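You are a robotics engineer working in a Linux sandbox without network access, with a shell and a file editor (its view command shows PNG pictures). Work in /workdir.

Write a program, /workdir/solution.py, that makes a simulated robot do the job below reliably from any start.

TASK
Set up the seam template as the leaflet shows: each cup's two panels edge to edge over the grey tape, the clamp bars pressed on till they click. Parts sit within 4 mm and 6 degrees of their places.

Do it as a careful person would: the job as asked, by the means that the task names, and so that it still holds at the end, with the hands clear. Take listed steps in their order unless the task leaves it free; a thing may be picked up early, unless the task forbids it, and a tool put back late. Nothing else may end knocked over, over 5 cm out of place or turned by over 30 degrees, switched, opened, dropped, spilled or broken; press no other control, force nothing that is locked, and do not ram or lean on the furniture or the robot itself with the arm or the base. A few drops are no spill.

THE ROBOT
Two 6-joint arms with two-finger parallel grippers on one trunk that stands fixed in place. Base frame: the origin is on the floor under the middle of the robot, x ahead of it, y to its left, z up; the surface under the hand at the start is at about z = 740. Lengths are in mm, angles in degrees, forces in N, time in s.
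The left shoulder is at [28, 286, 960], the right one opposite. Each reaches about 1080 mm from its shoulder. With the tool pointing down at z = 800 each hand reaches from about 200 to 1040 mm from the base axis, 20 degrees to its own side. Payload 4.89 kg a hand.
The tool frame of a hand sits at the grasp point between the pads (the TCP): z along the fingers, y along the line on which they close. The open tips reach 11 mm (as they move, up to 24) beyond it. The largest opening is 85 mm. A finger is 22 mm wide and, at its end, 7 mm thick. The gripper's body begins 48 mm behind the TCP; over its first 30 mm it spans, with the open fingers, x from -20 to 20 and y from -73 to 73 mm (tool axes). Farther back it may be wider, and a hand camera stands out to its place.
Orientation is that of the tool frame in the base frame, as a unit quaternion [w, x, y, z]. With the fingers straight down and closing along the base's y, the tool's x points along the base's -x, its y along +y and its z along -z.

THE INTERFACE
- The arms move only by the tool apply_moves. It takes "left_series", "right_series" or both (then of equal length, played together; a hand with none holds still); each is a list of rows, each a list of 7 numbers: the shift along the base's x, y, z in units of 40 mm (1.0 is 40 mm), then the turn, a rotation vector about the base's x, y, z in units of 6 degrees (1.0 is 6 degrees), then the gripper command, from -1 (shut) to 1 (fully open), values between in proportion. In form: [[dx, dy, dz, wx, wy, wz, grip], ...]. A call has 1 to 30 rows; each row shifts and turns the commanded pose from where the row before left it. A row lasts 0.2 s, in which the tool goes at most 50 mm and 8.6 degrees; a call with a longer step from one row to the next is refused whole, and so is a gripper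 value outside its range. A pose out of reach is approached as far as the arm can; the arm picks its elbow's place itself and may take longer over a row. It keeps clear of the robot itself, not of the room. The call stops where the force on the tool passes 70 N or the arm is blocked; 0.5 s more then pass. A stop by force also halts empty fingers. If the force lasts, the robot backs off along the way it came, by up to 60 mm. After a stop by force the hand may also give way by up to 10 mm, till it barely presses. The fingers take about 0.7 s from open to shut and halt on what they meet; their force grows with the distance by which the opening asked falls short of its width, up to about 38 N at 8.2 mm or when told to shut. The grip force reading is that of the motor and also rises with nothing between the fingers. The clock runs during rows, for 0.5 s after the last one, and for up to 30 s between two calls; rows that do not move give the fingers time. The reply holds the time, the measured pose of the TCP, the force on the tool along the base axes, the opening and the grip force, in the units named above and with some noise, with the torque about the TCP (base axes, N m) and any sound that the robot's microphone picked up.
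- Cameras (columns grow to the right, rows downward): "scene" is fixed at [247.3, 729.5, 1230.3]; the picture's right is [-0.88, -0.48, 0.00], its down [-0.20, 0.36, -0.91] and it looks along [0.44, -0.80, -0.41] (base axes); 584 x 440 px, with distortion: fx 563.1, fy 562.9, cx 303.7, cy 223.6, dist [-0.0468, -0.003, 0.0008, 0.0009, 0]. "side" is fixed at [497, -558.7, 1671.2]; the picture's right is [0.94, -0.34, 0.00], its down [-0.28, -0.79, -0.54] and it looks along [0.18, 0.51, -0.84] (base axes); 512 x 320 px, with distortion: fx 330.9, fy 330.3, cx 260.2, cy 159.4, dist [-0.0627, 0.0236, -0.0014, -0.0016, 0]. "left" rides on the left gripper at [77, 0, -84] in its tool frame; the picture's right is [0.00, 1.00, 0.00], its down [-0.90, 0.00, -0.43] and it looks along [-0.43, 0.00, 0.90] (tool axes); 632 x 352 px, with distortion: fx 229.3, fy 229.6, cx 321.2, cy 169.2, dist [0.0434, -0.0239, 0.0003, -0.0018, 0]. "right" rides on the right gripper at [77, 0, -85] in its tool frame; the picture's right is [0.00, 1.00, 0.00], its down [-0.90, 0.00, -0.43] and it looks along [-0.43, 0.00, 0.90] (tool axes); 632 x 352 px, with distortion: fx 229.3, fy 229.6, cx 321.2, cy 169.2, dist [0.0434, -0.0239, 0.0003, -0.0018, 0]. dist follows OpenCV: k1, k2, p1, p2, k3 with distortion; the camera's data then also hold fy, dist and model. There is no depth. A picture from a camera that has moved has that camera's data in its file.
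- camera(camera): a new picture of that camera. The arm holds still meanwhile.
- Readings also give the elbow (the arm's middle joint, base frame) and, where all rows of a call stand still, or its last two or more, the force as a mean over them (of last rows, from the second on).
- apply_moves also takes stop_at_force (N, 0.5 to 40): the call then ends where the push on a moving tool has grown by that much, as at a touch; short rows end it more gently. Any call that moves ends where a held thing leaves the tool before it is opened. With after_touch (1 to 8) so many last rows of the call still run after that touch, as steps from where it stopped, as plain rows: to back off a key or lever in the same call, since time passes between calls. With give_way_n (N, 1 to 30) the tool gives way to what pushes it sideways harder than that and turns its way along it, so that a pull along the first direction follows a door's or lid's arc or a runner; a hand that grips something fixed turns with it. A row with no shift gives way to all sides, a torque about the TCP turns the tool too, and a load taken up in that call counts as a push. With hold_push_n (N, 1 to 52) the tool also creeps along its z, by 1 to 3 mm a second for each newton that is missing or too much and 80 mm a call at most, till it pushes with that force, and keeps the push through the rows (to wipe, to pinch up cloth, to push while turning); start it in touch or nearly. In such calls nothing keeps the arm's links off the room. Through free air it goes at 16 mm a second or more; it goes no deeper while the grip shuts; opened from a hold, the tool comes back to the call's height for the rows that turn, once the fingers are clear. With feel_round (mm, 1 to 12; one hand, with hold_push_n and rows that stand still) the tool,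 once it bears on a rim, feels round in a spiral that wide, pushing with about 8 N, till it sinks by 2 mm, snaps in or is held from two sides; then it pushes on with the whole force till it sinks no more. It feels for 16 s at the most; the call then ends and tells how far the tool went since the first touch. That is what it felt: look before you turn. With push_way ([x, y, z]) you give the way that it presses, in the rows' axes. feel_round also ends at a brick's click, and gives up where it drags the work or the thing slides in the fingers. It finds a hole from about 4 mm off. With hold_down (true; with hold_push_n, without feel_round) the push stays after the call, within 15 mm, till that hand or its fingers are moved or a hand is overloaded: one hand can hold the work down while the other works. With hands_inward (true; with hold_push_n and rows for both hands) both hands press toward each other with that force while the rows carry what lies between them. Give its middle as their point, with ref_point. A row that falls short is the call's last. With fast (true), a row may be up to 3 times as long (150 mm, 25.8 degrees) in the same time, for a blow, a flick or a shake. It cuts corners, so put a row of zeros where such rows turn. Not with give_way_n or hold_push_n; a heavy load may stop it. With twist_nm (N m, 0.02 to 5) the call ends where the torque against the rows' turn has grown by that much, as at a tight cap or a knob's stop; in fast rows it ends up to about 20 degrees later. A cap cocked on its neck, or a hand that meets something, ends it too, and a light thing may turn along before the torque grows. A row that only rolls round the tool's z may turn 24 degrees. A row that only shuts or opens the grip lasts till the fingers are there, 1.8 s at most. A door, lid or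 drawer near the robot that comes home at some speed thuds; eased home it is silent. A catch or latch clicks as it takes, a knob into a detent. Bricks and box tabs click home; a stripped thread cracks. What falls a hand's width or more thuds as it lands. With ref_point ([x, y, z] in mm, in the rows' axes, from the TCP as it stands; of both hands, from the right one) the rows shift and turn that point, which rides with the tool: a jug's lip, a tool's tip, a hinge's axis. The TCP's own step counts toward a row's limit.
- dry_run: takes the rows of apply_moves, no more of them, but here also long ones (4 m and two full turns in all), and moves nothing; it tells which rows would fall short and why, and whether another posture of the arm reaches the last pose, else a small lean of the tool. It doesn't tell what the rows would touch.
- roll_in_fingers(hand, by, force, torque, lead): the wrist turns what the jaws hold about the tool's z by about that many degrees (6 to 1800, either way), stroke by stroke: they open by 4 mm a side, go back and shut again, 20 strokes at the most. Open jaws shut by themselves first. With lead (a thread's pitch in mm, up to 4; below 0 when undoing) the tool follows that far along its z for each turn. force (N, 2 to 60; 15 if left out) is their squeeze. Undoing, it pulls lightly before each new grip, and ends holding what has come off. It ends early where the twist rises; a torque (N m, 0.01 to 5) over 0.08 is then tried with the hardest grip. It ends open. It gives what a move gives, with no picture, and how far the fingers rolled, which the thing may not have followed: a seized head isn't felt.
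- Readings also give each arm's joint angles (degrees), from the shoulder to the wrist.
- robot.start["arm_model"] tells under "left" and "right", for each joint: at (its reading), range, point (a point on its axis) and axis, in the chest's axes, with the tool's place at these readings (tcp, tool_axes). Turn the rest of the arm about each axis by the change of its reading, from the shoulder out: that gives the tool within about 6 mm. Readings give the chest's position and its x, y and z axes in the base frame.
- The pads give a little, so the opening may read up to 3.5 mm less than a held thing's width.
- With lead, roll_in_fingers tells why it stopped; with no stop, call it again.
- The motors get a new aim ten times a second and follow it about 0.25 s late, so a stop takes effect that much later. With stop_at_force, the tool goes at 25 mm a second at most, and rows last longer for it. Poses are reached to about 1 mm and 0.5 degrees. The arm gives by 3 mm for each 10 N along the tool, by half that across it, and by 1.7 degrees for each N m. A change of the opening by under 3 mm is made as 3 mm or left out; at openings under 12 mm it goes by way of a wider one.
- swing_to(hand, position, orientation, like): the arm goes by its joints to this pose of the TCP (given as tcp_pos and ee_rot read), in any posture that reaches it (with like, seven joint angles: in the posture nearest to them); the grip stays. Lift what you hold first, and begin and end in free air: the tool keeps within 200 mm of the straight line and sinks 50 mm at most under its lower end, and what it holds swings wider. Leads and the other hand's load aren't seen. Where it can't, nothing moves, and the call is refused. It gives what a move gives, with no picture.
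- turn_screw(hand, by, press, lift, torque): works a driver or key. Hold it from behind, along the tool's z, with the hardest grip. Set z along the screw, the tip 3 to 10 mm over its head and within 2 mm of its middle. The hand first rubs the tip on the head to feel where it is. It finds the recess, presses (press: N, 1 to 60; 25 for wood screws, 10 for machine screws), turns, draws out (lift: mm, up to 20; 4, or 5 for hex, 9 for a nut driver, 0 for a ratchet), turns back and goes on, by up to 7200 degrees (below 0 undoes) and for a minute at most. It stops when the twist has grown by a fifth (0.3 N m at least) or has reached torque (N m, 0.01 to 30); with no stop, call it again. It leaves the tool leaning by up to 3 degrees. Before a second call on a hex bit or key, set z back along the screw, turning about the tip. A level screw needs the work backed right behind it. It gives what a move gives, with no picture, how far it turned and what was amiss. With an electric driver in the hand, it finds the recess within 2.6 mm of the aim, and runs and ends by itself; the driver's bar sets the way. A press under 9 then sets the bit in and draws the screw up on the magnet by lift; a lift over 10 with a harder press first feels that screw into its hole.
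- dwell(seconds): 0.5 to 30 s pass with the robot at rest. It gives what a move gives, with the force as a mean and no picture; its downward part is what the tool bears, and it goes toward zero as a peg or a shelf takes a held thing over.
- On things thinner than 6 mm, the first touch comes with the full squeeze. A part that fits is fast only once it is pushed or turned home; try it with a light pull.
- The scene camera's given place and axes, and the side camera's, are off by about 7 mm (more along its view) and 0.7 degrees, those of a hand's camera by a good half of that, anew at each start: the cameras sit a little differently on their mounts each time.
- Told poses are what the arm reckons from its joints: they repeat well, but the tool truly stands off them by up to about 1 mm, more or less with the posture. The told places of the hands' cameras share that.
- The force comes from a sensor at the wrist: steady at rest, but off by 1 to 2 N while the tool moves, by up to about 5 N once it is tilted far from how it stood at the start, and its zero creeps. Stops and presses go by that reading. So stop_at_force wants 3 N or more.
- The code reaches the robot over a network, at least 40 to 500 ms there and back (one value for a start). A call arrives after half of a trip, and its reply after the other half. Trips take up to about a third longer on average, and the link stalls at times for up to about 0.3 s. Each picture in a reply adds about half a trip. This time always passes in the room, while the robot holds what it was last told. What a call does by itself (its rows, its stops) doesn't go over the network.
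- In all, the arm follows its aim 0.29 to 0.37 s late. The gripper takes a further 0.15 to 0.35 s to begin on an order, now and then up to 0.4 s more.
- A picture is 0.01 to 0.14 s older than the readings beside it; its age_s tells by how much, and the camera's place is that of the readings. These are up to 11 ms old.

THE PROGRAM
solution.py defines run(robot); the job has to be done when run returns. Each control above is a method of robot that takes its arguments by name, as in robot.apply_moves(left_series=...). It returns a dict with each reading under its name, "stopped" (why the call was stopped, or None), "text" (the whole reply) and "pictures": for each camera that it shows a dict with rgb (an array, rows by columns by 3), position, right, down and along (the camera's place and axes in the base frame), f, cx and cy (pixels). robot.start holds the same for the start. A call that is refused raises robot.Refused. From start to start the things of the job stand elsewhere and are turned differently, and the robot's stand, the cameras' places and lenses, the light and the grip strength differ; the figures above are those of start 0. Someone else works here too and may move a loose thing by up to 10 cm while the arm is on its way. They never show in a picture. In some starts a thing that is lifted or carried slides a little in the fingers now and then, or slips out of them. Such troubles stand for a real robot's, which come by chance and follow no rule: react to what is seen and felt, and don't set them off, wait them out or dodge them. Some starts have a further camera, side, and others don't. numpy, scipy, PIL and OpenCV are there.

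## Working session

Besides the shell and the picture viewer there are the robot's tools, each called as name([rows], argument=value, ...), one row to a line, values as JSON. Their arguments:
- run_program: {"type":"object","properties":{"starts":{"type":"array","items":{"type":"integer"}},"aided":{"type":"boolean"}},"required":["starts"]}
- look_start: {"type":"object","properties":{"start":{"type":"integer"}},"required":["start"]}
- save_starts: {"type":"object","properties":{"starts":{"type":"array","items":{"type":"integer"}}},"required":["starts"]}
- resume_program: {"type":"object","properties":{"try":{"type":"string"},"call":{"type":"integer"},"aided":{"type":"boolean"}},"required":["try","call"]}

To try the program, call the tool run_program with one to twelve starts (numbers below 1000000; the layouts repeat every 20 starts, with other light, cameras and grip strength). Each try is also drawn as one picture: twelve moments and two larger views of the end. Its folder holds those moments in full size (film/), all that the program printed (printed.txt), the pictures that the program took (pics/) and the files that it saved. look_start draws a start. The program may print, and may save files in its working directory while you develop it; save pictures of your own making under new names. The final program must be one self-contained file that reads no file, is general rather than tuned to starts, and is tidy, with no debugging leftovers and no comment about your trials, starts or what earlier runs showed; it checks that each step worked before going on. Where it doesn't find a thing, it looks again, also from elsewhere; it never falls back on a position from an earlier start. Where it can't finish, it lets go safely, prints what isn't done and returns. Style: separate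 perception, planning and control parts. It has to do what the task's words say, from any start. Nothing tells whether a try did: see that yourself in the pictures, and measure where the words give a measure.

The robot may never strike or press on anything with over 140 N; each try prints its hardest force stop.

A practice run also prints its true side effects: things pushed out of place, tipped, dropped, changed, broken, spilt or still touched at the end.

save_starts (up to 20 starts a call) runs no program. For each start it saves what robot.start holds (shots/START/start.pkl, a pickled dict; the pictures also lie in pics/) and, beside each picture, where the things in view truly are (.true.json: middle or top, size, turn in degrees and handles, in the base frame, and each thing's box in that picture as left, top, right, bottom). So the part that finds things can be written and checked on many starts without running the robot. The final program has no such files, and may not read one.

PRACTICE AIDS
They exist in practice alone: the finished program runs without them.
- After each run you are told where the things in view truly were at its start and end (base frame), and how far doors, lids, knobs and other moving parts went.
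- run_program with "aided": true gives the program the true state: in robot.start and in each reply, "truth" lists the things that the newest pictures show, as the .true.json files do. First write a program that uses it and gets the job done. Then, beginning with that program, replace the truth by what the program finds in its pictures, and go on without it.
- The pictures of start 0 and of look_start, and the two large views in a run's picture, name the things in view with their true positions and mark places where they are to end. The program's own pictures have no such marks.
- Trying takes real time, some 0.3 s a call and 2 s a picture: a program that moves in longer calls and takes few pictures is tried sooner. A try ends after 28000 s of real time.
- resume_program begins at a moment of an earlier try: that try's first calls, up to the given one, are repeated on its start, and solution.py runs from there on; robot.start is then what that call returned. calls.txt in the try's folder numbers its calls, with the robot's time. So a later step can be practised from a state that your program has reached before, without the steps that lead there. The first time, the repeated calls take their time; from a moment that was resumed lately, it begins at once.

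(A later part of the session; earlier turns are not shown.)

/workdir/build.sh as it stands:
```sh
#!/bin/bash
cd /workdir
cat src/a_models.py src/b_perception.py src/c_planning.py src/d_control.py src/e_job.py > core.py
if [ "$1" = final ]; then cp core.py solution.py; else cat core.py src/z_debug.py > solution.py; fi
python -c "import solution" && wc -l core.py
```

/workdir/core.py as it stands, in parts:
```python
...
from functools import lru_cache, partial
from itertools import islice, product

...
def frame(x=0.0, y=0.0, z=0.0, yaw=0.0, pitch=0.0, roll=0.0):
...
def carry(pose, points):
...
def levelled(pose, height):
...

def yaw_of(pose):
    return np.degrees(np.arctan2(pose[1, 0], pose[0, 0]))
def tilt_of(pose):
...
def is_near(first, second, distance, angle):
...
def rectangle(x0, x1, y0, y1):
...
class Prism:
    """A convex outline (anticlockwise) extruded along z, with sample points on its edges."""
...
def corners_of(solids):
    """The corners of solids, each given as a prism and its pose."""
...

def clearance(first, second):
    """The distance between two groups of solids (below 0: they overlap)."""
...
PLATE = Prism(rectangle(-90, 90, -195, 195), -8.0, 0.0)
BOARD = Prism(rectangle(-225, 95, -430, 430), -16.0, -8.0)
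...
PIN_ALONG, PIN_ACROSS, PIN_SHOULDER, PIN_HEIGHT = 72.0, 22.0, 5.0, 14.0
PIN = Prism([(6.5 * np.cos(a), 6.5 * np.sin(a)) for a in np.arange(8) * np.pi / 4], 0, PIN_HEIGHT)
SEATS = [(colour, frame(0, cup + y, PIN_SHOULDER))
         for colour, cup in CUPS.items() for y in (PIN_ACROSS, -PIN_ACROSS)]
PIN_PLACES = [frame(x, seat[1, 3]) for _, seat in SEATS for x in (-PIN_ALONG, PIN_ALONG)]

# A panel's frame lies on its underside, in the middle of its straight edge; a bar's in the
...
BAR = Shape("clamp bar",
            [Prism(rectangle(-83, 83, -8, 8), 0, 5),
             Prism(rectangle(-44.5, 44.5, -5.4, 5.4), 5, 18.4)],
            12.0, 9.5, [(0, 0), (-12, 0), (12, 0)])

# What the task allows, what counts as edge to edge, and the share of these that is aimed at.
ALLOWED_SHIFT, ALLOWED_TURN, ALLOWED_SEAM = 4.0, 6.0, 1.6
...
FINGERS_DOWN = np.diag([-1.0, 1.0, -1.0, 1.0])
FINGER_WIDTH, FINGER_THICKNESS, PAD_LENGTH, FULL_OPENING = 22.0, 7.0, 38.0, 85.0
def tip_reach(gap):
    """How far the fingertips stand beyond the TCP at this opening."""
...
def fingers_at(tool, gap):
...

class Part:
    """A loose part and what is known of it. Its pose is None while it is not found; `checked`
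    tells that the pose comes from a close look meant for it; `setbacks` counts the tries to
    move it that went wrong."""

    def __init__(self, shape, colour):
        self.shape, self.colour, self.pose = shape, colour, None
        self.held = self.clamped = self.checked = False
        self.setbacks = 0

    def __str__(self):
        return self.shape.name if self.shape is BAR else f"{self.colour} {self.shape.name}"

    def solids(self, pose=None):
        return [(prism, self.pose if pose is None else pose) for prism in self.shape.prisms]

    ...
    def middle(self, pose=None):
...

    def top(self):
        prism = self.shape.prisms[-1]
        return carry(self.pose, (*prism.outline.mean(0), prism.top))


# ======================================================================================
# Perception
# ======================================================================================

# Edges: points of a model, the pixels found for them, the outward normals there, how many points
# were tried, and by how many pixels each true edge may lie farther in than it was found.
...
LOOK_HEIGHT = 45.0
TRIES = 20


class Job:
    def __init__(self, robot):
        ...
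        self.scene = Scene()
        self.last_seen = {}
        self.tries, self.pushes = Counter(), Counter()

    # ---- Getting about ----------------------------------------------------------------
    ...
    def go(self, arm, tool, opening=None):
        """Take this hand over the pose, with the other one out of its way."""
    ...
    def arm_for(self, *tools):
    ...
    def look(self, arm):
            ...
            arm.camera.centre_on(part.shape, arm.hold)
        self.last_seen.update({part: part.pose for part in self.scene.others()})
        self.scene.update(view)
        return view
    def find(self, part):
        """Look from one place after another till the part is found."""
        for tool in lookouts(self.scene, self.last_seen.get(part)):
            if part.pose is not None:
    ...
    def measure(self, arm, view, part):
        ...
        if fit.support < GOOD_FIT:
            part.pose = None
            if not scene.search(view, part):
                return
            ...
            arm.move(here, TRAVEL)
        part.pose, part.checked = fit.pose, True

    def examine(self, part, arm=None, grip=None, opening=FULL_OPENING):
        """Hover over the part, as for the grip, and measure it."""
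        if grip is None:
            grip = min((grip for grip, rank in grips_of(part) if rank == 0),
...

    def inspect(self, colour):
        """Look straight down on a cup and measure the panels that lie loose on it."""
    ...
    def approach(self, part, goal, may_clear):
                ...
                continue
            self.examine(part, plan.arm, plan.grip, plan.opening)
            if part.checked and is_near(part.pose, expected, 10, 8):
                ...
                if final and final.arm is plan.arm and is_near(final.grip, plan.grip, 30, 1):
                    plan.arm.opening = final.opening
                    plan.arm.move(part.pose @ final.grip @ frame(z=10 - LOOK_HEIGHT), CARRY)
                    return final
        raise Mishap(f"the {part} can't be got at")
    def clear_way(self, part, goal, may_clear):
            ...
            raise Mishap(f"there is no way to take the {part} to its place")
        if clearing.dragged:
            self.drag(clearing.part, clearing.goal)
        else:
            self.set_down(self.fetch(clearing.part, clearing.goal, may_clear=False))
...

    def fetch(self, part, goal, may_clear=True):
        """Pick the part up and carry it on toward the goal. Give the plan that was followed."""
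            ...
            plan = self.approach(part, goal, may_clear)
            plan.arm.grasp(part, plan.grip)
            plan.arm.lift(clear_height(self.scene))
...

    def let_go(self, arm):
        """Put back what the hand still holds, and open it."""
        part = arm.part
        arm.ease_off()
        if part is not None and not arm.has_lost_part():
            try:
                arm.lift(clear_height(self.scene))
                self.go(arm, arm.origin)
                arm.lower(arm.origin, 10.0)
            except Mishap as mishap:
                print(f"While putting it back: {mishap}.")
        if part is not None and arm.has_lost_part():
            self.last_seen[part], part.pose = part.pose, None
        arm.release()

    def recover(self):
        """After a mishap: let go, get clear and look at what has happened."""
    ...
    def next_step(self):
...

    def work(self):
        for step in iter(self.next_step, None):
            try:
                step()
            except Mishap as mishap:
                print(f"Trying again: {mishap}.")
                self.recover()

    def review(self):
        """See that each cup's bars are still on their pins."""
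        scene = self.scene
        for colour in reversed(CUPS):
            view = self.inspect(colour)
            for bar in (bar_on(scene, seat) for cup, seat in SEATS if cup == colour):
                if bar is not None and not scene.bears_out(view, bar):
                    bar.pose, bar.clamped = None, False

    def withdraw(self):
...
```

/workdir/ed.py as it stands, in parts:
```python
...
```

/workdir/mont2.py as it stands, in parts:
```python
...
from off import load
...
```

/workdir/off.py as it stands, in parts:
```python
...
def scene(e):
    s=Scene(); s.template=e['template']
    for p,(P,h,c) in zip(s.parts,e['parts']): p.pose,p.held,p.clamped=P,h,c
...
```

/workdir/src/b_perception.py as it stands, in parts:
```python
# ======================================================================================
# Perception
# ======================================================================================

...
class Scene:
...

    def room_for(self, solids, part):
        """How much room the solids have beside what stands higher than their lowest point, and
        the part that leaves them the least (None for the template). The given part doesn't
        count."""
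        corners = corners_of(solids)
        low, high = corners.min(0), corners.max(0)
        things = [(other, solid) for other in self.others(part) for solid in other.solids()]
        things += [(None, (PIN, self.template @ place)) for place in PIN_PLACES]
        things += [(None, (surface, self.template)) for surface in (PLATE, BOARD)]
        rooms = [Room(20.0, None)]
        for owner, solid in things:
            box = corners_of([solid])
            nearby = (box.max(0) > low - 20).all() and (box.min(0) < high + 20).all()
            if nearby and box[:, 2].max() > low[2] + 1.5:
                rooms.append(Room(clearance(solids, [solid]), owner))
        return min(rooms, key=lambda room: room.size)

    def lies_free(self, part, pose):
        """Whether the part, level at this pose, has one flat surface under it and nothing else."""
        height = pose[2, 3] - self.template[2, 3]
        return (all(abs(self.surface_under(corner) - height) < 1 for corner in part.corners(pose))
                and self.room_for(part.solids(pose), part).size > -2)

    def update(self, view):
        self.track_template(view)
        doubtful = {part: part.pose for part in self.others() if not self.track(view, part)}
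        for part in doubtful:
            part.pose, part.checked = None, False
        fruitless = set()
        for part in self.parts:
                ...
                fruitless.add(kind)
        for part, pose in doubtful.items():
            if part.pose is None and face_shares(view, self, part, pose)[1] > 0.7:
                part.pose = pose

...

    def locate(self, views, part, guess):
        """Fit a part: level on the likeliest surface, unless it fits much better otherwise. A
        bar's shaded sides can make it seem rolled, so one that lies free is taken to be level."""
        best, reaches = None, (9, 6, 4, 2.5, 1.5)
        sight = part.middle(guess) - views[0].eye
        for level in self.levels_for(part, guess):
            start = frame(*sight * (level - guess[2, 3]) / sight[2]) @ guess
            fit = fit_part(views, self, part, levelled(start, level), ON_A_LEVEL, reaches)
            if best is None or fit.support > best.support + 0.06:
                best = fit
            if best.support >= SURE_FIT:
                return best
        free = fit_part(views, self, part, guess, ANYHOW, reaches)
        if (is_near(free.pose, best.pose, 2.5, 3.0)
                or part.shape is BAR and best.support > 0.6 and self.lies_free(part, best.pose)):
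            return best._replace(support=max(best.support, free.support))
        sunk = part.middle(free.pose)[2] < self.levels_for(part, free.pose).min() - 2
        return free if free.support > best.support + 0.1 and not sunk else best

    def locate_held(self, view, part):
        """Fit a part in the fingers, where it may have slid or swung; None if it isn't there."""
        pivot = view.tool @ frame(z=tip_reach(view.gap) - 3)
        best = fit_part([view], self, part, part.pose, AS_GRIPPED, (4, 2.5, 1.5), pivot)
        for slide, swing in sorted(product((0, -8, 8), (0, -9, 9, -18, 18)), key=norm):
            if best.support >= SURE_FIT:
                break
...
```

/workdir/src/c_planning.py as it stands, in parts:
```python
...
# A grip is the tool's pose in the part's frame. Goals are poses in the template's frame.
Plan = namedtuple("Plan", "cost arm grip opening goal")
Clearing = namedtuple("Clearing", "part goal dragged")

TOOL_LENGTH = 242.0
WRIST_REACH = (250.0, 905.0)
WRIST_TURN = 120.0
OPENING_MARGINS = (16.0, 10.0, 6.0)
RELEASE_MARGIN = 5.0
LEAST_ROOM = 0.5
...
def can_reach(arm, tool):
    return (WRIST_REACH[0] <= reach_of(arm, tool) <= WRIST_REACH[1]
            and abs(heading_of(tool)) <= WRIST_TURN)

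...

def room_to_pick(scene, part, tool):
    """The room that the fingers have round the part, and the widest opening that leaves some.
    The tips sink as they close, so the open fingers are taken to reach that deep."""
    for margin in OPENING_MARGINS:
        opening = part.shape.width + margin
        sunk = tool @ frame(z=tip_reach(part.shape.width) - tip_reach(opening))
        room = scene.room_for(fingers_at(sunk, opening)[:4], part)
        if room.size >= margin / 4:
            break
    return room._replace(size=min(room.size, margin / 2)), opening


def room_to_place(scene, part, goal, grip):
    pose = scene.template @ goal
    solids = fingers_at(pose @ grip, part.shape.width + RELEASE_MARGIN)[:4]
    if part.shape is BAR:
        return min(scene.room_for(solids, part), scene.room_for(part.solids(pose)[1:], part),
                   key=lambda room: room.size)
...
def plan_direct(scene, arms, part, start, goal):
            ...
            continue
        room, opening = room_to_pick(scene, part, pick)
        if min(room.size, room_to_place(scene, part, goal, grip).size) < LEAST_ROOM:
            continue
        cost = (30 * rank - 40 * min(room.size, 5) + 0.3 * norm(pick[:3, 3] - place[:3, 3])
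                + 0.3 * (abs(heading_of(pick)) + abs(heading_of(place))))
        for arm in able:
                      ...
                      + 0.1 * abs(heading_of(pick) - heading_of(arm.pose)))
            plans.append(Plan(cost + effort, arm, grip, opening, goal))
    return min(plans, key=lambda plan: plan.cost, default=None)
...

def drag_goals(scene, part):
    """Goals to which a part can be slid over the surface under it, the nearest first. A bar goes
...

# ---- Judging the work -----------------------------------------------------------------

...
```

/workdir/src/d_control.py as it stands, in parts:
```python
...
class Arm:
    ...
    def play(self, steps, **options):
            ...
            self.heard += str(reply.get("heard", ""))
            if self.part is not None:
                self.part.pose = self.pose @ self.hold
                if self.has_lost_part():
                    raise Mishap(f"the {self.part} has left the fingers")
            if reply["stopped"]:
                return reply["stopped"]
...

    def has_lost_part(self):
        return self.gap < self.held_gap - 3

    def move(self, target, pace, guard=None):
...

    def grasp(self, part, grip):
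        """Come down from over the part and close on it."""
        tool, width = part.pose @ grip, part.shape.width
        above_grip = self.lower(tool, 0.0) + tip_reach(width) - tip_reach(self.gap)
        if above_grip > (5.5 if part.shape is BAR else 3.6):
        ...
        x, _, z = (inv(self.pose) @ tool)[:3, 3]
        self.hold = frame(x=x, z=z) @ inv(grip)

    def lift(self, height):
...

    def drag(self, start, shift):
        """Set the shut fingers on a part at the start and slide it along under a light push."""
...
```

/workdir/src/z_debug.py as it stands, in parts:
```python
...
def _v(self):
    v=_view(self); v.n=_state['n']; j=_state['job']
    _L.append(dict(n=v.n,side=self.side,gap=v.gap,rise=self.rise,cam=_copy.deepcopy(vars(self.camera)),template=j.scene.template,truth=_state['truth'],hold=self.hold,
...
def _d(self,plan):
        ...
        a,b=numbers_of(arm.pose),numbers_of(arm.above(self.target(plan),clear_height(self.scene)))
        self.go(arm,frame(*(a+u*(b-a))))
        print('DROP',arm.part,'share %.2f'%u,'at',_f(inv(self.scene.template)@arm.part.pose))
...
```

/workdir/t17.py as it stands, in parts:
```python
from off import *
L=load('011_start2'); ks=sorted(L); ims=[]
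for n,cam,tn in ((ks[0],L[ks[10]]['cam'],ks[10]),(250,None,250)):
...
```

```bash
cd /workdir && ./tr.sh 012_start18 "pink wide panel has left" 9 32 1; echo ======; ./tr.sh 011_start7 "has left" 5 14 1
```

```text
  #1409 2425s l n8 g- [617.6, 324.1, 821.5] Fz 0.1 gap 71.3   
  #1410 picture left
    locate pink wide 1 [640.2 299.6 756.0 | 0.1 t0.0] on T [-146.2 291.5 0.0 | 0.1 t0.0] sup 1.00/112 err [-0.9  0.1  0.5] yaw 0.1 tilt 0
  #1411 2427s l n4 g- [618.0, 326.4, 811.8] Fz 0.5 gap 71.3   
  #1412 2429s l n8 g6.0 [618.3, 327.0, 781.3] Fz 0.3 gap 71.3   
  #1413 2431s l n6 g3.5 [618.6, 326.9, 776.8] Fz 0.8 gap 71.3   
  #1414 2434s l n3 g- [618.6, 326.9, 776.8] Fz 0.8 gap 54.5   
  #1415 2436s l n7 g6.0 [618.4, 326.9, 803.6] Fz -0.6 gap 54.5   
  #1416 2438s l n30 g- [618.5, 326.5, 803.9] Fz -0.1 gap 49.9  stopped in row 5 (left hand): the held thing left the tool; the commanded pose is now the measured one
Trying again: the pink wide has left the fingers.
> recover
  #1417 2440s l n3 g- [618.5, 326.6, 803.8] Fz -0.2 gap 54.7   
  #1418 2441s l n4 g- [618.4, 326.5, 812.1] Fz -0.4 gap 54.7   
  #1419 2443s l n6 g- [618.0, 326.4, 867.3] Fz 0.3 gap 84.9   
  #1420 picture left
> fetch pink wide [0.0 -132.0 0.0 | 0.0 t0.0]
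> examine pink wide left
  #1421 2446s l n6 g- [624.4, 325.2, 821.6] Fz -0.4 gap 70.8   
  #1422 picture left
    locate pink wide 1 [647.8 299.4 756.0 | 2.8 t0.0] on T [-138.9 291.4 0.0 | 3.0 t0.0] sup 1.00/112 err [-0.6 -0.2  0.5] yaw -0.2 tilt 0
  #1423 2448s l n4 g- [624.9, 325.5, 811.9] Fz 0.2 gap 70.8   
  #1424 2451s l n8 g6.0 [624.3, 326.0, 780.1] Fz 0.8 gap 70.8   
  #1425 2452s l n5 g3.5 [624.2, 325.9, 776.6] Fz 1.1 gap 70.8   
  #1426 2454s l n3 g- [624.3, 325.9, 776.6] Fz 0.5 gap 54.5   
  #1427 2457s l n7 g6.0 [624.0, 325.9, 803.3] Fz 0.1 gap 54.5   
  #1428 2462s l n21 g- [764.4, -97.6, 803.4] Fz 0.4 gap 54.5   
  #1429 picture left
    held pink wide ('change [-0.2  0.1 -0.1] [ 0.8 -0.6 -0.1]', 'err [-1.5  0.9  0.4] yaw 0.5 tilt 2')
  #1430 2464s l n4 g- [765.4, -96.7, 804.6] Fz 0.9 gap 54.5   
> set_down
  #1431 2466s l n6 g6.0 [764.8, -96.2, 780.7] Fz 0.3 gap 54.5   
  #1432 2468s l n9 g3.5 [764.5, -95.8, 777.7] Fz 0.6 gap 54.5  TOUCH 
  #1433 2470s l n3 g- [764.5, -95.8, 777.8] Fz 0.1 gap 59.6   
> inspect pink
  #1434 2473s l n10 g- [764.4, -95.9, 857.3] Fz -0.4 gap 59.6   
  #1435 2477s l n16 g- [520.0, 420.2, 961.5] Fz 0.0 gap 85.1   
  #1436 2480s r n13 g- [786.7, -121.7, 820.7] Fz 0.4 gap 85.1   
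  #1437 picture right
    locate pink wide 1 [787.5 -123.8 756.0 | -0.6 t0.0] on T [0.9 -131.6 -0.0 | -0.5 t0.0] sup 1.00/96 err [0.8 0.7 0.5] yaw -0.6 tilt 0
> fetch pink slim [-1.0 -145.0 0.0 | 0.0 t0.0]
> examine pink slim right
  #1438 2483s r n7 g- [807.1, -265.2, 823.2] Fz 0.4 gap 57.3   
======
  #35 104s l n8 g6.0 [722.3, 324.9, 780.3] Fz 0.5 gap 71.3   
  #36 106s l n6 g3.5 [722.4, 323.8, 776.0] Fz 0.4 gap 71.3   
  #37 108s l n3 g- [722.5, 323.8, 776.1] Fz 0.5 gap 54.7   
  #38 111s l n7 g6.0 [722.4, 323.7, 803.2] Fz -0.5 gap 54.7   
  #39 113s l n8 g- [713.7, 218.8, 803.4] Fz 0.4 gap 50.0  stopped in row 7 (left hand): the held thing left the tool; the commanded pose is now the measured one 
Trying again: the black wide has left the fingers.
> recover
  #40 114s l n3 g- [713.7, 218.7, 803.2] Fz 0.0 gap 54.7   
  #41 116s l n5 g- [713.6, 218.7, 866.1] Fz 0.1 gap 84.8   
  #42 picture left
> fetch black wide [0.0 128.0 0.0 | 0.0 t0.0]
> clear_way black wide [0.0 128.0 0.0 | 0.0 t0.0]
> examine black wide
  #43 119s l n5 g- [726.6, 274.7, 817.0] Fz 0.4 gap 84.8   
  #44 picture left
    locate black wide 1 [749.0 258.6 747.7 | 1.1 t8.8] on T [14.1 203.6 -8.4 | 1.0 t8.8] sup 0.99/114 err [-0.5  0.4 -0.6] yaw 0.1 tilt 9
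  #45 122s l n5 g- [727.2, 229.9, 840.5] Fz -0.1 gap 84.8   
  #46 picture left
    locate black wide 2 [749.3 258.6 746.6 | 1.1 t10.0] on T [14.4 203.7 -9.5 | 0.9 t10.0] sup 0.99/228 err [-0.3  0.3 -1.2] yaw 0.1 tilt 9
  #47 124s l n5 g- [726.9, 275.1, 817.2] Fz -0.5 gap 84.8   
```

```bash
cd /workdir && ./tr.sh 012_start15 "DROP" 0 34 1; echo =====; grep -v '^[ >]' runs/012_start28/trace.txt | cut -c1-170; echo ====; grep -v '^[ >]' runs/012_start27/trace.txt | cut -c1-170 | uniq -c
```

```text
DROP bar share 0.84 at [-112.6 -40.6 70.2 | -137.7 t91.2]
  #267 632s r n3 g- [700.5, -63.1, 827.3] Fz 3.7 gap 23.6   
  #268 634s r n3 g- [699.9, -64.2, 825.8] Fz -0.5 gap 0.0   
Trying again: the bar has left the fingers.
> recover
  #269 636s r n3 g- [699.9, -64.2, 825.8] Fz -0.6 gap 6.1   
  #270 640s r n17 g- [697.5, -64.6, 864.6] Fz 0.8 gap 84.7   
  #271 picture right
      * 7 bar None -> [643.0 4.0 748.0 | 13.5 t0.0] err [-2.  -1.  -1.5] yaw -7.5 tilt 109
> clamp beige [0.0 -22.0 5.0 | 0.0 t0.0]
> fetch bar [0.0 -22.0 5.0 | 0.0 t0.0]
> examine bar right
  #272 644s r n10 g- [663.8, -102.4, 826.4] Fz 0.6 gap 27.9   
  #273 picture right
    locate pink slim 1 [787.9 -133.7 756.0 | -1.1 t0.0] on T [2.4 -138.4 -0.0 | -1.3 t0.0] sup 0.99/114 err [ 0.5 -0.2  0.5] yaw -0.1 tilt 0
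      * 8 bar [662.7 109.9 748.0 | 90.1 t0.0] -> None 
    locate bar 1 [662.5 -100.7 748.0 | 90.0 t0.0] on T [-122.9 -104.9 -8.0 | 89.8 t0.0] sup 1.00/62 err [ 0.5 -0.7  0.5] yaw 0.0 tilt 0
  #274 647s r n4 g- [662.7, -100.5, 817.5] Fz 1.2 gap 27.9   
  #275 650s r n8 g6.0 [662.7, -100.5, 785.6] Fz 1.3 gap 27.9   
  #276 652s r n5 g3.5 [662.2, -100.9, 782.2] Fz 1.0 gap 27.9   
  #277 654s r n3 g- [662.1, -100.9, 782.1] Fz 1.2 gap 12.0   
  #278 657s r n9 g6.0 [662.3, -100.8, 821.1] Fz 0.7 gap 12.0   
  #279 661s r n16 g- [784.4, -17.3, 821.4] Fz 0.7 gap 12.0   
  #280 picture right
    held bar ('change [ 2.   0.1 -0. ] [ 0.1  0.1 -0.1]', 'err [ 1.4 -0.3 -0.1] yaw -0.3 tilt 1')
  #281 664s r n4 g- [784.4, -17.5, 820.2] Fz 0.7 gap 12.0   
> thread (0, 0) [784.3 -16.8 794.8 | -179.8 t179.8]
  #282 666s r n4 g6.0 [784.8, -16.3, 806.9] Fz 1.0 gap 12.0   
  #283 667s r n2 g- [783.8, -16.7, 805.7] Fz 1.0 gap 12.0   
  #284 668s r n2 g- [783.9, -16.7, 805.7] Fz 1.4 gap 12.0   
  #285 672s r n16 g6.0 [784.2, -16.7, 796.9] Fz 2.9 gap 12.0  TOUCH 
  #286 675s r n13 g22.0 [784.0, -16.7, 795.6] Fz 1.7 gap 12.0 snap TOUCH 
  #287 677s r n3 g- [784.3, -16.7, 794.5] Fz 0.9 gap 22.0   
> inspect pink
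  #288 679s r n5 g- [783.8, -16.8, 811.6] Fz 0.4 gap 22.0   
=====
DROP black slim panel share 0.30 at [-17.9 -312.7 51.1 | 53.2 t52.9]
Trying again: the black slim panel has left the fingers.
DROP black slim panel share 0.30 at [-2.9 68.2 18.7 | -50.7 t51.0]
Trying again: the black slim panel has left the fingers.
Giving up: the black slim panel has left the fingers.
Giving up: the black slim panel has left the fingers.
Not done: laying the black panels, laying the beige panels, laying the pink panels, a bar on the black cup, a bar on the black cup, a bar on the beige cup, a bar on the b
FINAL [('black', [-0.8, -1.5, -0.3], [inf, inf, inf]), ('beige', [9.7, 341.8, -0.0], [-144.3, -298.1, -0.0]), ('pink', [-145.1, 422.0, -0.1], [9.5, -118.8, -0.1])]
====
      1 Trying again: stopped in row 18 (left hand): the arm was blocked (forearm on something outside); the commanded pose is now the measured one.
      1 DROP pink slim panel share 0.37 at [-12.5 -253.8 54.7 | 59.5 t59.4]
      1 Trying again: the pink slim panel has left the fingers.
      1 DROP clamp bar share 0.45 at [-168.6 -6.7 66.2 | -27.2 t93.0]
      1 Trying again: the clamp bar has left the fingers.
      1 Giving up: stopped in row 5 (left hand): the force on the tool passed its limit at 236 N (the readings are from after the stop); the commanded pose is now the measured on
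      1 Giving up: stopped in row 2 (left hand): the force on the tool passed its limit at 100 N (the readings are from after the stop); the commanded pose is now the measured on
      1 Not done: a bar on the beige cup, a bar on the beige cup, a bar on the pink cup, a bar on the pink cup.
      1 FINAL [('black', [-0.3, -0.5, 0.3], [0.6, -0.3, -0.0]), ('beige', [-0.5, 0.4, 0.3], [0.2, 1.7, 0.5]), ('pink', [0.8, 0.5, 0.2], [0.8, 1.5, 0.8])]
```

```bash
cd /workdir && cat > t19.py <<'E'
from off import *
def mosaic(run,x0,x1,y0,y1,cell=0.4):
    L=load(run); X,Y=np.meshgrid(np.arange(x0,x1,cell),np.arange(y0,y1,cell)); best=np.full(X.shape,1e9); im=np.zeros(X.shape+(3,),np.float32)
    for n,e in L.items():
        if e['template'] is None or n<30: continue
        v=view(e); P=carry(e['template'],np.stack([X,Y,0*X],-1)); sc=scene(e)
        if norm(v.eye[:2]-P.mean((0,1))[:2])>330: continue
        sh=v.shows(P); sh[sh]=np.isinf(v.entry(sc.solids(),P[sh],6.0))
        d=norm(P-v.eye,axis=-1); use=sh&(d<best)
        im[use]=v.sample(v.rgb,v.project(P))[use]; best[use]=d[use]
    im=(np.clip(im,0,1.2)**.7*220).astype(np.uint8)[:,:,::-1].copy()
    for x in range(int(np.ceil(x0/20))*20,x1,20): cv2.line(im,(int((x-x0)/cell),0),(int((x-x0)/cell),8),(0,0,255)); cv2.putText(im,str(x),(int((x-x0)/cell)-10,20),0,0.35,(0,255,255))
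    for y in range(int(np.ceil(y0/20))*20,y1,20): cv2.line(im,(0,int((y-y0)/cell)),(8,int((y-y0)/cell)),(0,0,255)); cv2.putText(im,str(y),(10,int((y-y0)/cell)+4),0,0.35,(0,255,255))
    r,g,b=[im[...,k].astype(float) for k in (2,1,0)]
    m=np.uint8((r>1.12*g)&(g>1.2*b)&(r>110))
    for c in cv2.findContours(m,cv2.RETR_EXTERNAL,cv2.CHAIN_APPROX_NONE)[0]:
        x,y,w,h=cv2.boundingRect(c)
        if w*h*cell**2>40: print(run,'x %.1f..%.1f y %.1f..%.1f'%(x0+x*cell,x0+(x+w)*cell,y0+y*cell,y0+(y+h)*cell))
    return im
save([mosaic('011_start2',-200,70,220,410),mosaic('011_start2',-200,70,-410,-220),mosaic('011_start5',-200,70,220,410),mosaic('011_start5',-200,70,-410,-220)],nc=2)
E
python t19.py
```

```text
011_start2 x -26.4..-10.8 y 354.0..379.2
011_start2 x 28.8..38.4 y 352.8..378.0
011_start2 x -20.4..-10.8 y 255.6..280.0
011_start2 x 30.0..38.4 y 254.0..278.4
011_start2 x 30.4..38.4 y -278.4..-254.8
011_start2 x -19.6..-11.2 y -278.4..-254.8
011_start2 x -125.2..-116.4 y -327.6..-302.4
011_start2 x -175.6..-166.4 y -328.0..-303.6
011_start2 x 30.4..38.4 y -378.0..-354.4
011_start2 x -18.8..-11.2 y -378.0..-354.4
011_start5 x -26.8..-11.6 y 356.0..379.2
011_start5 x 29.2..39.2 y 354.8..380.8
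011_start5 x -20.0..-11.2 y 256.0..280.0
011_start5 x 30.0..39.2 y 255.2..279.6
011_start5 x -19.2..-10.8 y -277.6..-254.8
011_start5 x 30.0..38.4 y -278.4..-254.4
011_start5 x -125.6..-117.6 y -328.0..-301.6
011_start5 x -175.2..-166.8 y -328.0..-304.0
011_start5 x 30.0..38.4 y -378.4..-354.4
011_start5 x -19.2..-11.6 y -378.4..-354.4
```

View /workdir/tmp/a.png

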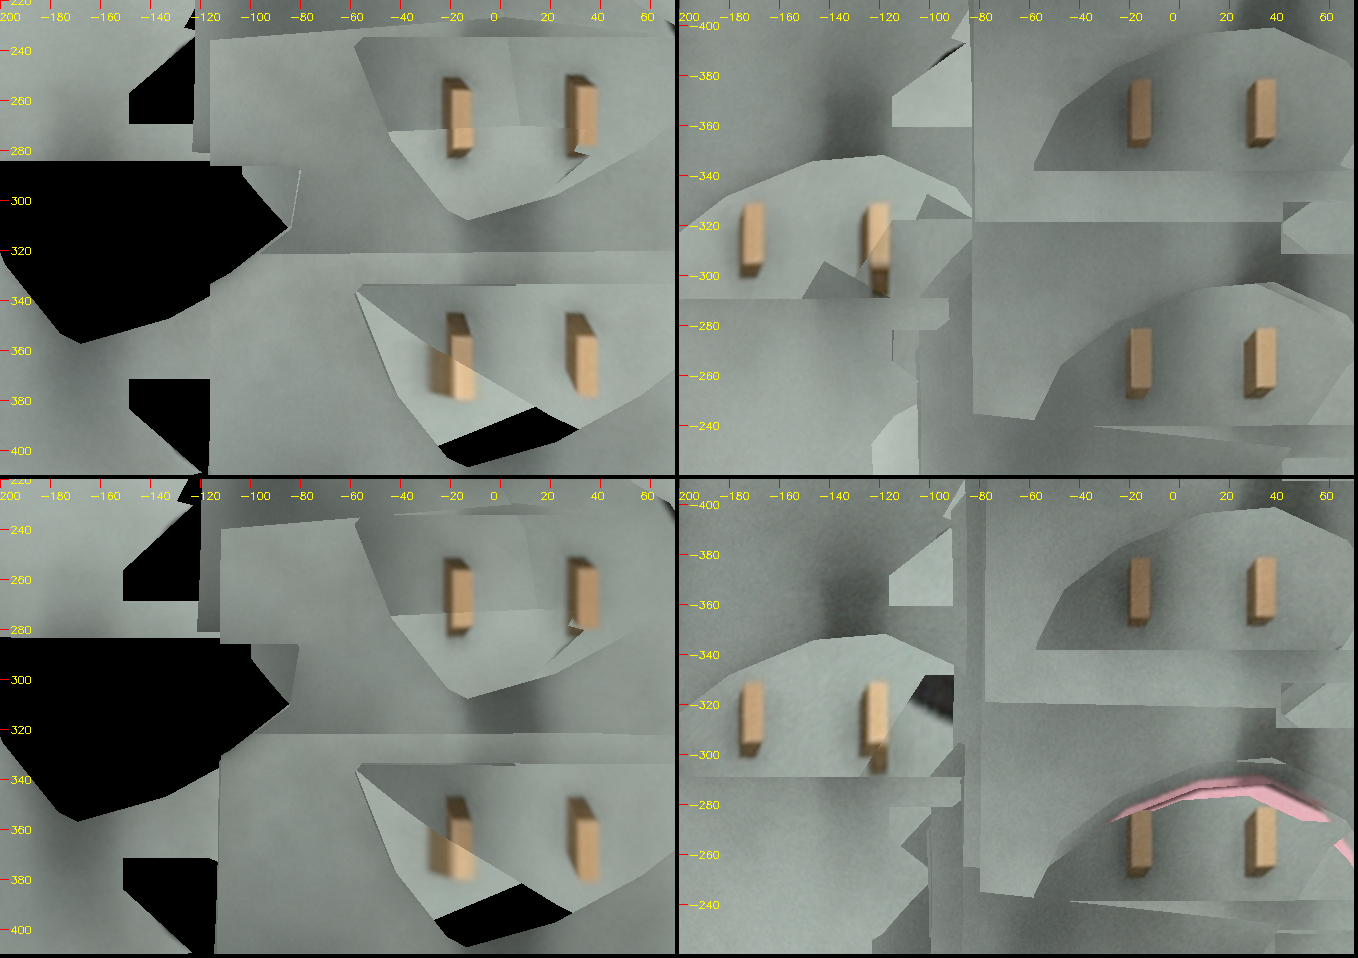

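```bash
cd /workdir && rm -rf src_v3 && cp -r src src_v3 && cat > e1.py <<'E'
from ed import *
# ---------------- models
sub(A,'''PIN_PLACES = [frame(x, seat[1, 3]) for _, seat in SEATS for x in (-PIN_ALONG, PIN_ALONG)]
''','''RISER = Prism(rectangle(-4, 4, -12, 12), BOARD.top, PLATE.top)
FIXTURES = (
    [(PLATE, np.eye(4)), (BOARD, np.eye(4))]
    + [(PIN, frame(x, seat[1, 3])) for _, seat in SEATS for x in (-PIN_ALONG, PIN_ALONG)]
    + [(RISER, frame(x + offset, side * y)) for x, y in ((10, 267), (10, 367), (-145, 317))
       for side in (1, -1) for offset in (-25, 25)])
''')
sub(A,'''# What the task allows''','''ON_ITS_SIDE = frame(z=7.85, roll=101)
TOPPLED = 55.0

# What the task allows''')
sub(A,'''            12.0, 9.5, [(0, 0), (-12, 0), (12, 0)])

ON_ITS''','''            12.0, 9.5, [(0, 0), (-12, 0), (12, 0)])
ON_ITS''')
between(A,'class Part:','    def __str__','''class Part:
    """A loose part and what is known of it. Its pose is None while it is not found; `checked`
    tells that the pose comes from a close look meant for it; `setbacks` counts the tries to
    move it that went wrong, and `stuck` lists the headings in which it would not slide."""

    def __init__(self, shape, colour):
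        self.shape, self.colour = shape, colour
        self.pose = self.last_pose = None
        self.held = self.clamped = self.checked = False
        self.setbacks, self.stuck = 0, []

''')
sub(A,'''    def solids(self, pose=None):
        return [(prism, self.pose''','''    def lose(self):
        self.pose, self.last_pose = None, self.pose
        self.held = self.clamped = self.checked = False

    def solids(self, pose=None):
        return [(prism, self.pose''')
sub(A,'''    def top(self):
        prism = self.shape.prisms[-1]
        return carry(self.pose, (*prism.outline.mean(0), prism.top))
''','''    def top(self):
        prism = self.shape.prisms[-1]
        return carry(self.pose, (*prism.outline.mean(0), prism.top))

    def resting(self, level, yaw, attitude, eye, middle):
        """Its pose on a level surface, with its middle on the line from the eye to a point."""
        pose = frame(z=level, yaw=yaw) @ attitude
        own, sight = self.middle(pose), middle - eye
        return frame(*(eye + sight * (own[2] - eye[2]) / sight[2] - own)) @ pose
''')
sub(A,'''def yaw_of(pose):''','''def unrolled(pose, height):
    """The pose turned about a line along its x, at this height in it, till its y lies level."""
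    roll = np.degrees(np.arctan2(pose[2, 1], pose[2, 2]))
    return pose @ frame(z=height, roll=-roll) @ frame(z=-height)


def yaw_of(pose):''')
# ---------------- perception
between(B,'    def room_for(self','    def update(self','''    def room_for(self, solids, part):
        """How much room the solids have beside what stands higher than their undersides, and
        the part that leaves them the least (None for the template). The given part doesn't
        count."""
        things = [(other, solid) for other in self.others(part) for solid in other.solids()]
        things += [(None, (prism, self.template @ place)) for prism, place in FIXTURES]
        boxes = np.array([box_round(thing) for _, thing in things])
        rooms = [Room(20.0, None)]
        for solid in solids:
            low, high = box_round(solid)
            nearby = ((boxes[:, 1] > low - (20, 20, -1.5)) & (boxes[:, 0] < high + 20)).all(1)
            rooms += [Room(clearance(solid, thing), owner)
                      for owner, thing in compress(things, nearby)]
        return min(rooms, key=lambda room: room.size)

    def lies_free(self, part, pose):
        """Whether the part, resting at this pose, has one flat surface under it and no more."""
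        corners = part.corners(pose)
        height = corners[:, 2].min() - self.template[2, 3]
        return (all(abs(self.surface_under(corner) - height) < 1 for corner in corners)
                and self.room_for(part.solids(pose), part).size > -2)

''')
sub(A,'from itertools import islice, product','from itertools import compress, islice, product')
between(A,'def clearance(','''

# ======''','''def box_round(solid):
    corners = corners_of([solid])
    return corners.min(0), corners.max(0)


def clearance(first, second):
    """The distance between two solids (below 0: they overlap)."""
    (prism, pose), (other, other_pose) = first, second
    between = inv(other_pose) @ pose
    return min(other.distance(carry(between, prism.points)).min(),
               prism.distance(carry(inv(between), other.points)).min())
''')
sub(B,'''        for part in doubtful:
            part.pose, part.checked = None, False
''','''        for part in doubtful:
            part.lose()
''')
sub(B,'''        doubtful = {part: part.pose for part in self.others() if not self.track(view, part)}''','''        doubtful = [part for part in self.others() if not self.track(view, part)]''')
sub(B,'''        for part, pose in doubtful.items():
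            if part.pose is None and face_shares(view, self, part, pose)[1] > 0.7:
                part.pose = pose''','''        for part in doubtful:
            if part.pose is None and face_shares(view, self, part, part.last_pose)[1] > 0.7:
                part.pose = part.last_pose''')
between(B,'    def locate(self','    def locate_held','''    def locate(self, views, part, guess):
        """Fit a part: resting on the likeliest surface, unless it fits much better otherwise. A
        bar's shaded sides can make it seem rolled, so one that lies free is taken to rest."""
        best, reaches = None, (9, 6, 4, 2.5, 1.5)
        levels = self.levels_for(part, guess)
        rests = [(level, 0, np.eye(4)) for level in levels]
        if part.shape is BAR:
            rests += [(levels[0], turn, ON_ITS_SIDE) for turn in (0, 180)]
        for level, turn, attitude in rests:
            start = part.resting(level, yaw_of(guess) + turn, attitude, views[0].eye,
                                 part.middle(guess))
            fit = fit_part(views, self, part, start, ON_A_LEVEL, reaches, levelled(start, level))
            if best is None or fit.support > best.support + 0.06:
                best = fit
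            if best.support >= SURE_FIT:
                return best
        free = max((fit_part(views, self, part, start, ANYHOW, reaches)
                    for start in (guess, best.pose)), key=lambda fit: fit.support)
        if (is_near(free.pose, best.pose, 2.5, 3.0)
                or part.shape is BAR and best.support > 0.6 and self.lies_free(part, best.pose)):
            return best._replace(support=max(best.support, free.support))
        sunk = part.middle(free.pose)[2] < levels.min() - 2
        return free if free.support > best.support + 0.1 and not sunk else best

''')
# ---------------- planning
between(C,'Plan = namedtuple','TOOL_LENGTH','''Plan = namedtuple("Plan", "cost arm grip entry goal")

# A clearing takes a part to a goal: dragged by fingers set on the spot, else carried.
Clearing = namedtuple("Clearing", "part goal spot")

# How the fingers come down round a part: by how much they are opened beyond its width, how far
# they stand off its middle, and how far short of the grip's depth they may be stopped.
Entry = namedtuple("Entry", "margin aside short")
ENTRIES = [Entry(margin, aside, short) for short in (0.0, 1.8)
           for margin, aside in ((16, 0), (10, 0), (6, 0), (10, 3.5), (10, -3.5))]

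''')
sub(C,'''WRIST_TURN = 120.0
OPENING_MARGINS = (16.0, 10.0, 6.0)
''','''WRIST_TURN, WRIST_TILT = 120.0, 30.0
''')
sub(C,'''            and abs(heading_of(tool)) <= WRIST_TURN)''','''            and abs(heading_of(tool)) <= WRIST_TURN and tilt_of(tool @ FINGERS_DOWN) <= WRIST_TILT)''')
between(C,'def room_to_pick','def room_to_place','''def room_to_pick(scene, part, tool):
    """The room that the fingers have round the part with the first entry that leaves them
    enough (else with the best), and that entry. The tips sink as they close, so the open
    fingers are taken to reach that deep."""
    options = []
    for entry in ENTRIES:
        opening, play = part.shape.width + entry.margin, entry.margin / 2 - abs(entry.aside)
        depth = tip_reach(part.shape.width) - tip_reach(opening) - entry.short
        fingers = fingers_at(tool @ frame(y=entry.aside, z=depth), opening)
        room = scene.room_for(fingers[:4], part)
        options.append((room._replace(size=min(room.size, play)), entry))
        if room.size >= play / 2:
            return options[-1]
    return max(options, key=lambda option: option[0].size)


''')
sub(C,"        room, opening = room_to_pick(scene, part, pick)","        room, entry = room_to_pick(scene, part, pick)")
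sub(C,'''        cost = (30 * rank - 40 * min(room.size, 5) + 0.3 * norm(pick[:3, 3] - place[:3, 3])
''','''        cost = (30 * rank + 100 * entry.short - 40 * min(room.size, 5)
                + 0.3 * norm(pick[:3, 3] - place[:3, 3])
''')
sub(C,"Plan(cost + effort, arm, grip, opening, goal)","Plan(cost + effort, arm, grip, entry, goal)")
between(C,'def drag_goals','# ---- Judging','''def drags_of(scene, part):
    """The ways to slide a part so that it ends flat on a surface. A bar goes lengthwise only, so
    that it can't tip over."""
    start = scene.on_template(part)
    if part.shape is BAR:
        ways = product((50, 75, 100), (yaw_of(start), yaw_of(start) + 180))
    else:
        ways = product((8, STAND_OFF, 25, 40, 60), (-90, 90, 180, 0, -135, 135, -45, 45))

    def room_at(pose):
        return scene.room_for(part.solids(scene.template @ pose), part).size

    least, propped = min(room_at(start) - 0.5, 1.0), tilt_of(start) > 3
    underside = part.corners(start @ frame(z=-part.shape.prisms[-1].top))[:, 2].max()
    for distance, heading in ways:
        if any(np.cos(np.radians(heading - stuck)) > 0.9 for stuck in part.stuck):
            continue
        shift = carry(frame(yaw=heading), (distance, 0, 0))
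        level, beyond = (scene.surface_under(part.middle() + scene.template[:3, :3] @ way)
                         for way in (shift, 1.25 * shift))
        goal = levelled(frame(*shift) @ start, level)
        passable = propped or room_at(frame(*shift / 2) @ start) > least
        if level == beyond < underside + 1.5 and passable and room_at(goal) > least:
            yield Clearing(part, goal, part.top())


def righting_of(scene, bar):
    """A bar on its side stands up when its upper edge is drawn away from its rib, near an end."""
    edge = np.copysign(7, bar.pose[2, 1])
    spots = sorted((carry(bar.pose, (x, edge, 2)) for x in (-66, 66)), key=lambda spot: spot[2])
    away = -bar.pose[:3, 2] * (1, 1, 0)
    goal = levelled(frame(*12 * away / norm(away)) @ bar.pose, bar.corners()[:, 2].min())
    return Clearing(bar, inv(scene.template) @ goal, spots[len(bar.stuck) % 2])


def plan_clearing(scene, arms, part, goal):
    """A drag of the part, or a drag or carry of what hems it in, that gets it past that."""
    culprit = bottleneck(scene, part, goal).culprit
    movable = [thing for thing in (part, culprit) if thing is not None and not thing.clamped]
    for thing in movable:
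        if thing.shape is BAR and tilt_of(thing.pose) > TOPPLED:
            return righting_of(scene, thing)
    options = [option for thing in movable for option in drags_of(scene, thing)]
    options.sort(key=lambda option: round(norm(
        option.goal[:2, 3] - scene.on_template(option.part)[:2, 3])))
    if culprit in movable:
        options += [Clearing(culprit, spot, None)
                    for spot in islice(free_spots(scene, culprit, scene.on_template(culprit)), 12)
                    if plan_direct(scene, arms, culprit, culprit.pose, spot)]
    partly = None
    for option in options:
        kept, option.part.pose = option.part.pose, scene.template @ option.goal
        room = bottleneck(scene, part, goal)
        option.part.pose = kept
        if room.size >= LEAST_ROOM + 2:
            return option
        if partly is None and room.culprit not in (culprit, None):
            partly = option
    return partly


''')
# ---------------- control
sub(D,'''            if self.part is not None:
                self.part.pose = self.pose @ self.hold
                if self.has_lost_part():
                    raise Mishap(f"the {self.part} has left the fingers")
''','''            if self.part is not None:
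                self.follow_part()
''')
sub(D,'''    def has_lost_part(self):
        return self.gap < self.held_gap - 3
''','''    def follow_part(self):
        part = self.part
        part.pose = self.pose @ self.hold
        if self.gap < self.held_gap - 3:
            self.part = None
            part.lose()
            raise Mishap(f"the {part} has left the fingers")
''')
sub(D,'''    def grasp(self, part, grip):
        """Come down from over the part and close on it."""
        tool, width = part.pose @ grip, part.shape.width
''','''    def grasp(self, part, grip, entry):
        """Come down from over the part and close on it."""
        tool, width = part.pose @ grip @ frame(y=entry.aside), part.shape.width
        self.opening = width + entry.margin
        self.move(tool @ frame(z=-35), CARRY)
''')
sub(D,'''        self.hold = frame(x=x, z=z) @ inv(grip)
''','''        self.hold, part.stuck = frame(x=x, z=z) @ inv(grip), []
''')
# ---------------- job
sub(E,"        self.last_seen = {}\n","")
sub(E,"        self.last_seen.update({part: part.pose for part in self.scene.others()})\n","")
sub(E,"self.last_seen.get(part)","part.last_pose")
sub(E,'''            part.pose = None
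            if not scene.search''','''            part.lose()
            if not scene.search''')
sub(E,'''        part.pose, part.checked = fit.pose, True

''','''        part.pose, part.checked = fit.pose, True
        if part.shape is BAR and tilt_of(fit.pose) <= TOPPLED:
            part.pose = unrolled(fit.pose, BAR.tip + 2)

''')
between(E,'    def examine(self','    def inspect','''    def examine(self, part, plan=None):
        """Hover over the part, as for the plan's grip if there is one, and measure it."""
        if plan is None:
            tool = tool_over(frame(*part.top()), LOOK_HEIGHT + 20, heading_along(part.pose))
            arm, opening = self.arm_for(tool), FULL_OPENING
        else:
            tool = part.pose @ plan.grip @ frame(z=-LOOK_HEIGHT)
            arm, opening = plan.arm, part.shape.width + plan.entry.margin
        part.checked = False
        self.go(arm, tool, opening)
        view = self.look(arm)
        if part.pose is not None:
            self.measure(arm, view, part)

''')
sub(E,"self.examine(part, plan.arm, plan.grip, plan.opening)","self.examine(part, plan)")
sub(E,'''                    plan.arm.opening = final.opening
                    plan.arm.move(part.pose @ final.grip @ frame(z=10 - LOOK_HEIGHT), CARRY)
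''','')
sub(E,'''        if clearing.dragged:
            self.drag(clearing.part, clearing.goal)
''','''        if clearing.spot is not None:
            self.drag(*clearing)
''')
between(E,'    def drag(self','    def fetch','''    def drag(self, part, goal, spot):
        """Slide a part toward the goal, and note it if it doesn't go that way."""
        before, end = part.middle(), self.scene.template @ goal
        shift = (part.middle(end) - before)[:2]
        start = tool_over(frame(*spot), tip_reach(0), heading_along(part.pose))
        arm = self.arm_for(start, frame(*shift) @ start)
        self.go(arm, start, 0.0)
        arm.drag(start, shift)
        part.pose = end
        self.examine(part)
        if part.pose is None or (part.middle() - before)[:2] @ shift < 0.4 * shift @ shift:
            heading = np.degrees(np.arctan2(shift[1], shift[0]))
            part.stuck.append(heading - yaw_of(self.scene.template))

''')
sub(E,"plan.arm.grasp(part, plan.grip)","plan.arm.grasp(part, plan.grip, plan.entry)")
between(E,'    def let_go','    def recover','''    def let_go(self, arm):
        """Put back what the hand still holds, and open it."""
        try:
            arm.ease_off()
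            if arm.part is not None:
                arm.lift(clear_height(self.scene))
                self.go(arm, arm.origin)
                arm.lower(arm.origin, 10.0)
        except Mishap as mishap:
            print(f"While letting go: {mishap}.")
        arm.release()

''')
between(E,'    def work(self','    def review','''    def work(self):
        step = self.next_step()
        while step is not None:
            try:
                step()
                step = self.next_step()
            except Mishap as mishap:
                self.mishaps += 1
                if self.mishaps > MOST_MISHAPS:
                    raise
                print(f"Trying again: {mishap}.")
                step = self.recover

''')
sub(E,"TRIES = 20\n","TRIES, MOST_MISHAPS = 20, 40\n")
sub(E,"        self.tries, self.pushes = Counter(), Counter()\n","        self.tries, self.pushes, self.mishaps = Counter(), Counter(), 0\n")
sub(E,"                    bar.pose, bar.clamped = None, False\n","                    bar.lose()\n")
# ---------------- debug
sub(Z,"self.go(arm,frame(*(a+u*(b-a))))","self.go(arm,frame(*(a+u*(b-a)))@FINGERS_DOWN)")
sub(Z,"    v=_view(self); v.n","    if len(_L)>260: raise KeyError('picture cap')\n    v=_view(self); v.n")
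E
python e1.py && ./build.sh && cat t16.py | head -40
```

```text
1766 core.py
from off import *
import time
L=load('010_start6'); n=[k for k in L if k>290][0]; s=scene(L[n])
class A: pass
arms=[]
for sg in(1,-1):
    a=A(); a.base=np.array([60,420*sg,960.]); a.pose=FINGERS_DOWN; a.side=sg; arms.append(a)
for b in s.bars:
    if not b.clamped:
        t=time.time(); seat=SEATS[4][1]
        print(ff(s.on_template(b)),bottleneck(s,b,seat).size,plan_transfer(s,arms,b,seat))
        c=plan_clearing(s,arms,b,seat); print('  ',c.part is b,ff(c.goal),c.dragged,round(time.time()-t,1))
```

```bash
cd /workdir && python - <<'E'
from ed import *
sub(C,"edge = np.copysign(7, bar.pose[2, 1])","edge = np.copysign(8, bar.pose[2, 1])")
E
./build.sh && cat > t20.py <<'E'
from off import *
import time
ims=[]
for s in (15,16,17,18,19,20,21,23,27,31):
    L=load('012_start%d'%s); seen=[]
    for n,e in L.items():
        if not e['truth'] or e['template'] is None: continue
        for t in e['truth']:
            if t['name']=='clamp bar' and t['tilt']>20:
                key=tuple(np.round(np.array(t['centre'])/6))
                v=None
                j=json.load(open(e['base']+'.json')); d=norm(np.array(j['position'])-t['centre'])
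                if d>260 or sum(k==(key,d<170) for k in seen)>=1 or e['hold'] is not None: continue
                v=view(e)
                if not v.shows(np.array([t['centre']],float))[0]: continue
                seen.append((key,d<170)); sc=scene(e)
                bars=[b for b in sc.bars if b.pose is not None and norm(b.middle()-t['centre'])<25] or [b for b in sc.bars if b.pose is None]
                if not bars: continue
                b=bars[0]; b.pose=None; t0=time.time(); ok=sc.search(v,b)
                f=sc.locate([v],b,b.pose) if ok else None
                print(s,n,'d%.0f'%d,t['centre'],t['yaw'],t['tilt'],'->',ff(b.pose),None if not ok else (np.round(b.middle()-t['centre']),round(f.support,2)),'%.1fs'%(time.time()-t0))
                if ok and len(ims)<12: ims.append(crop(v,b,b.pose,Z=2))
save(ims,nc=4)
E
python t20.py
```

```text
1766 core.py
15 271 d227 [645.0, 5.0, 759.0] -69.0 109 -> [643.0 4.0 748.0 | 13.5 t0.0] (array([-2., -1., -4.]), np.float64(0.92)) 0.5s
15 400 d170 [645.0, 4.0, 759.0] -69.0 109 -> None None 0.6s
18 1510 d228 [608.0, -201.0, 755.0] -137.0 99 -> [602.1 -208.1 755.8 | 132.5 t101.0] (array([-1., -2., -1.]), np.float64(1.0)) 0.7s
```

```bash
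cd /workdir && python mont2.py 012_start15 271 400
```

```text
(no output)
```

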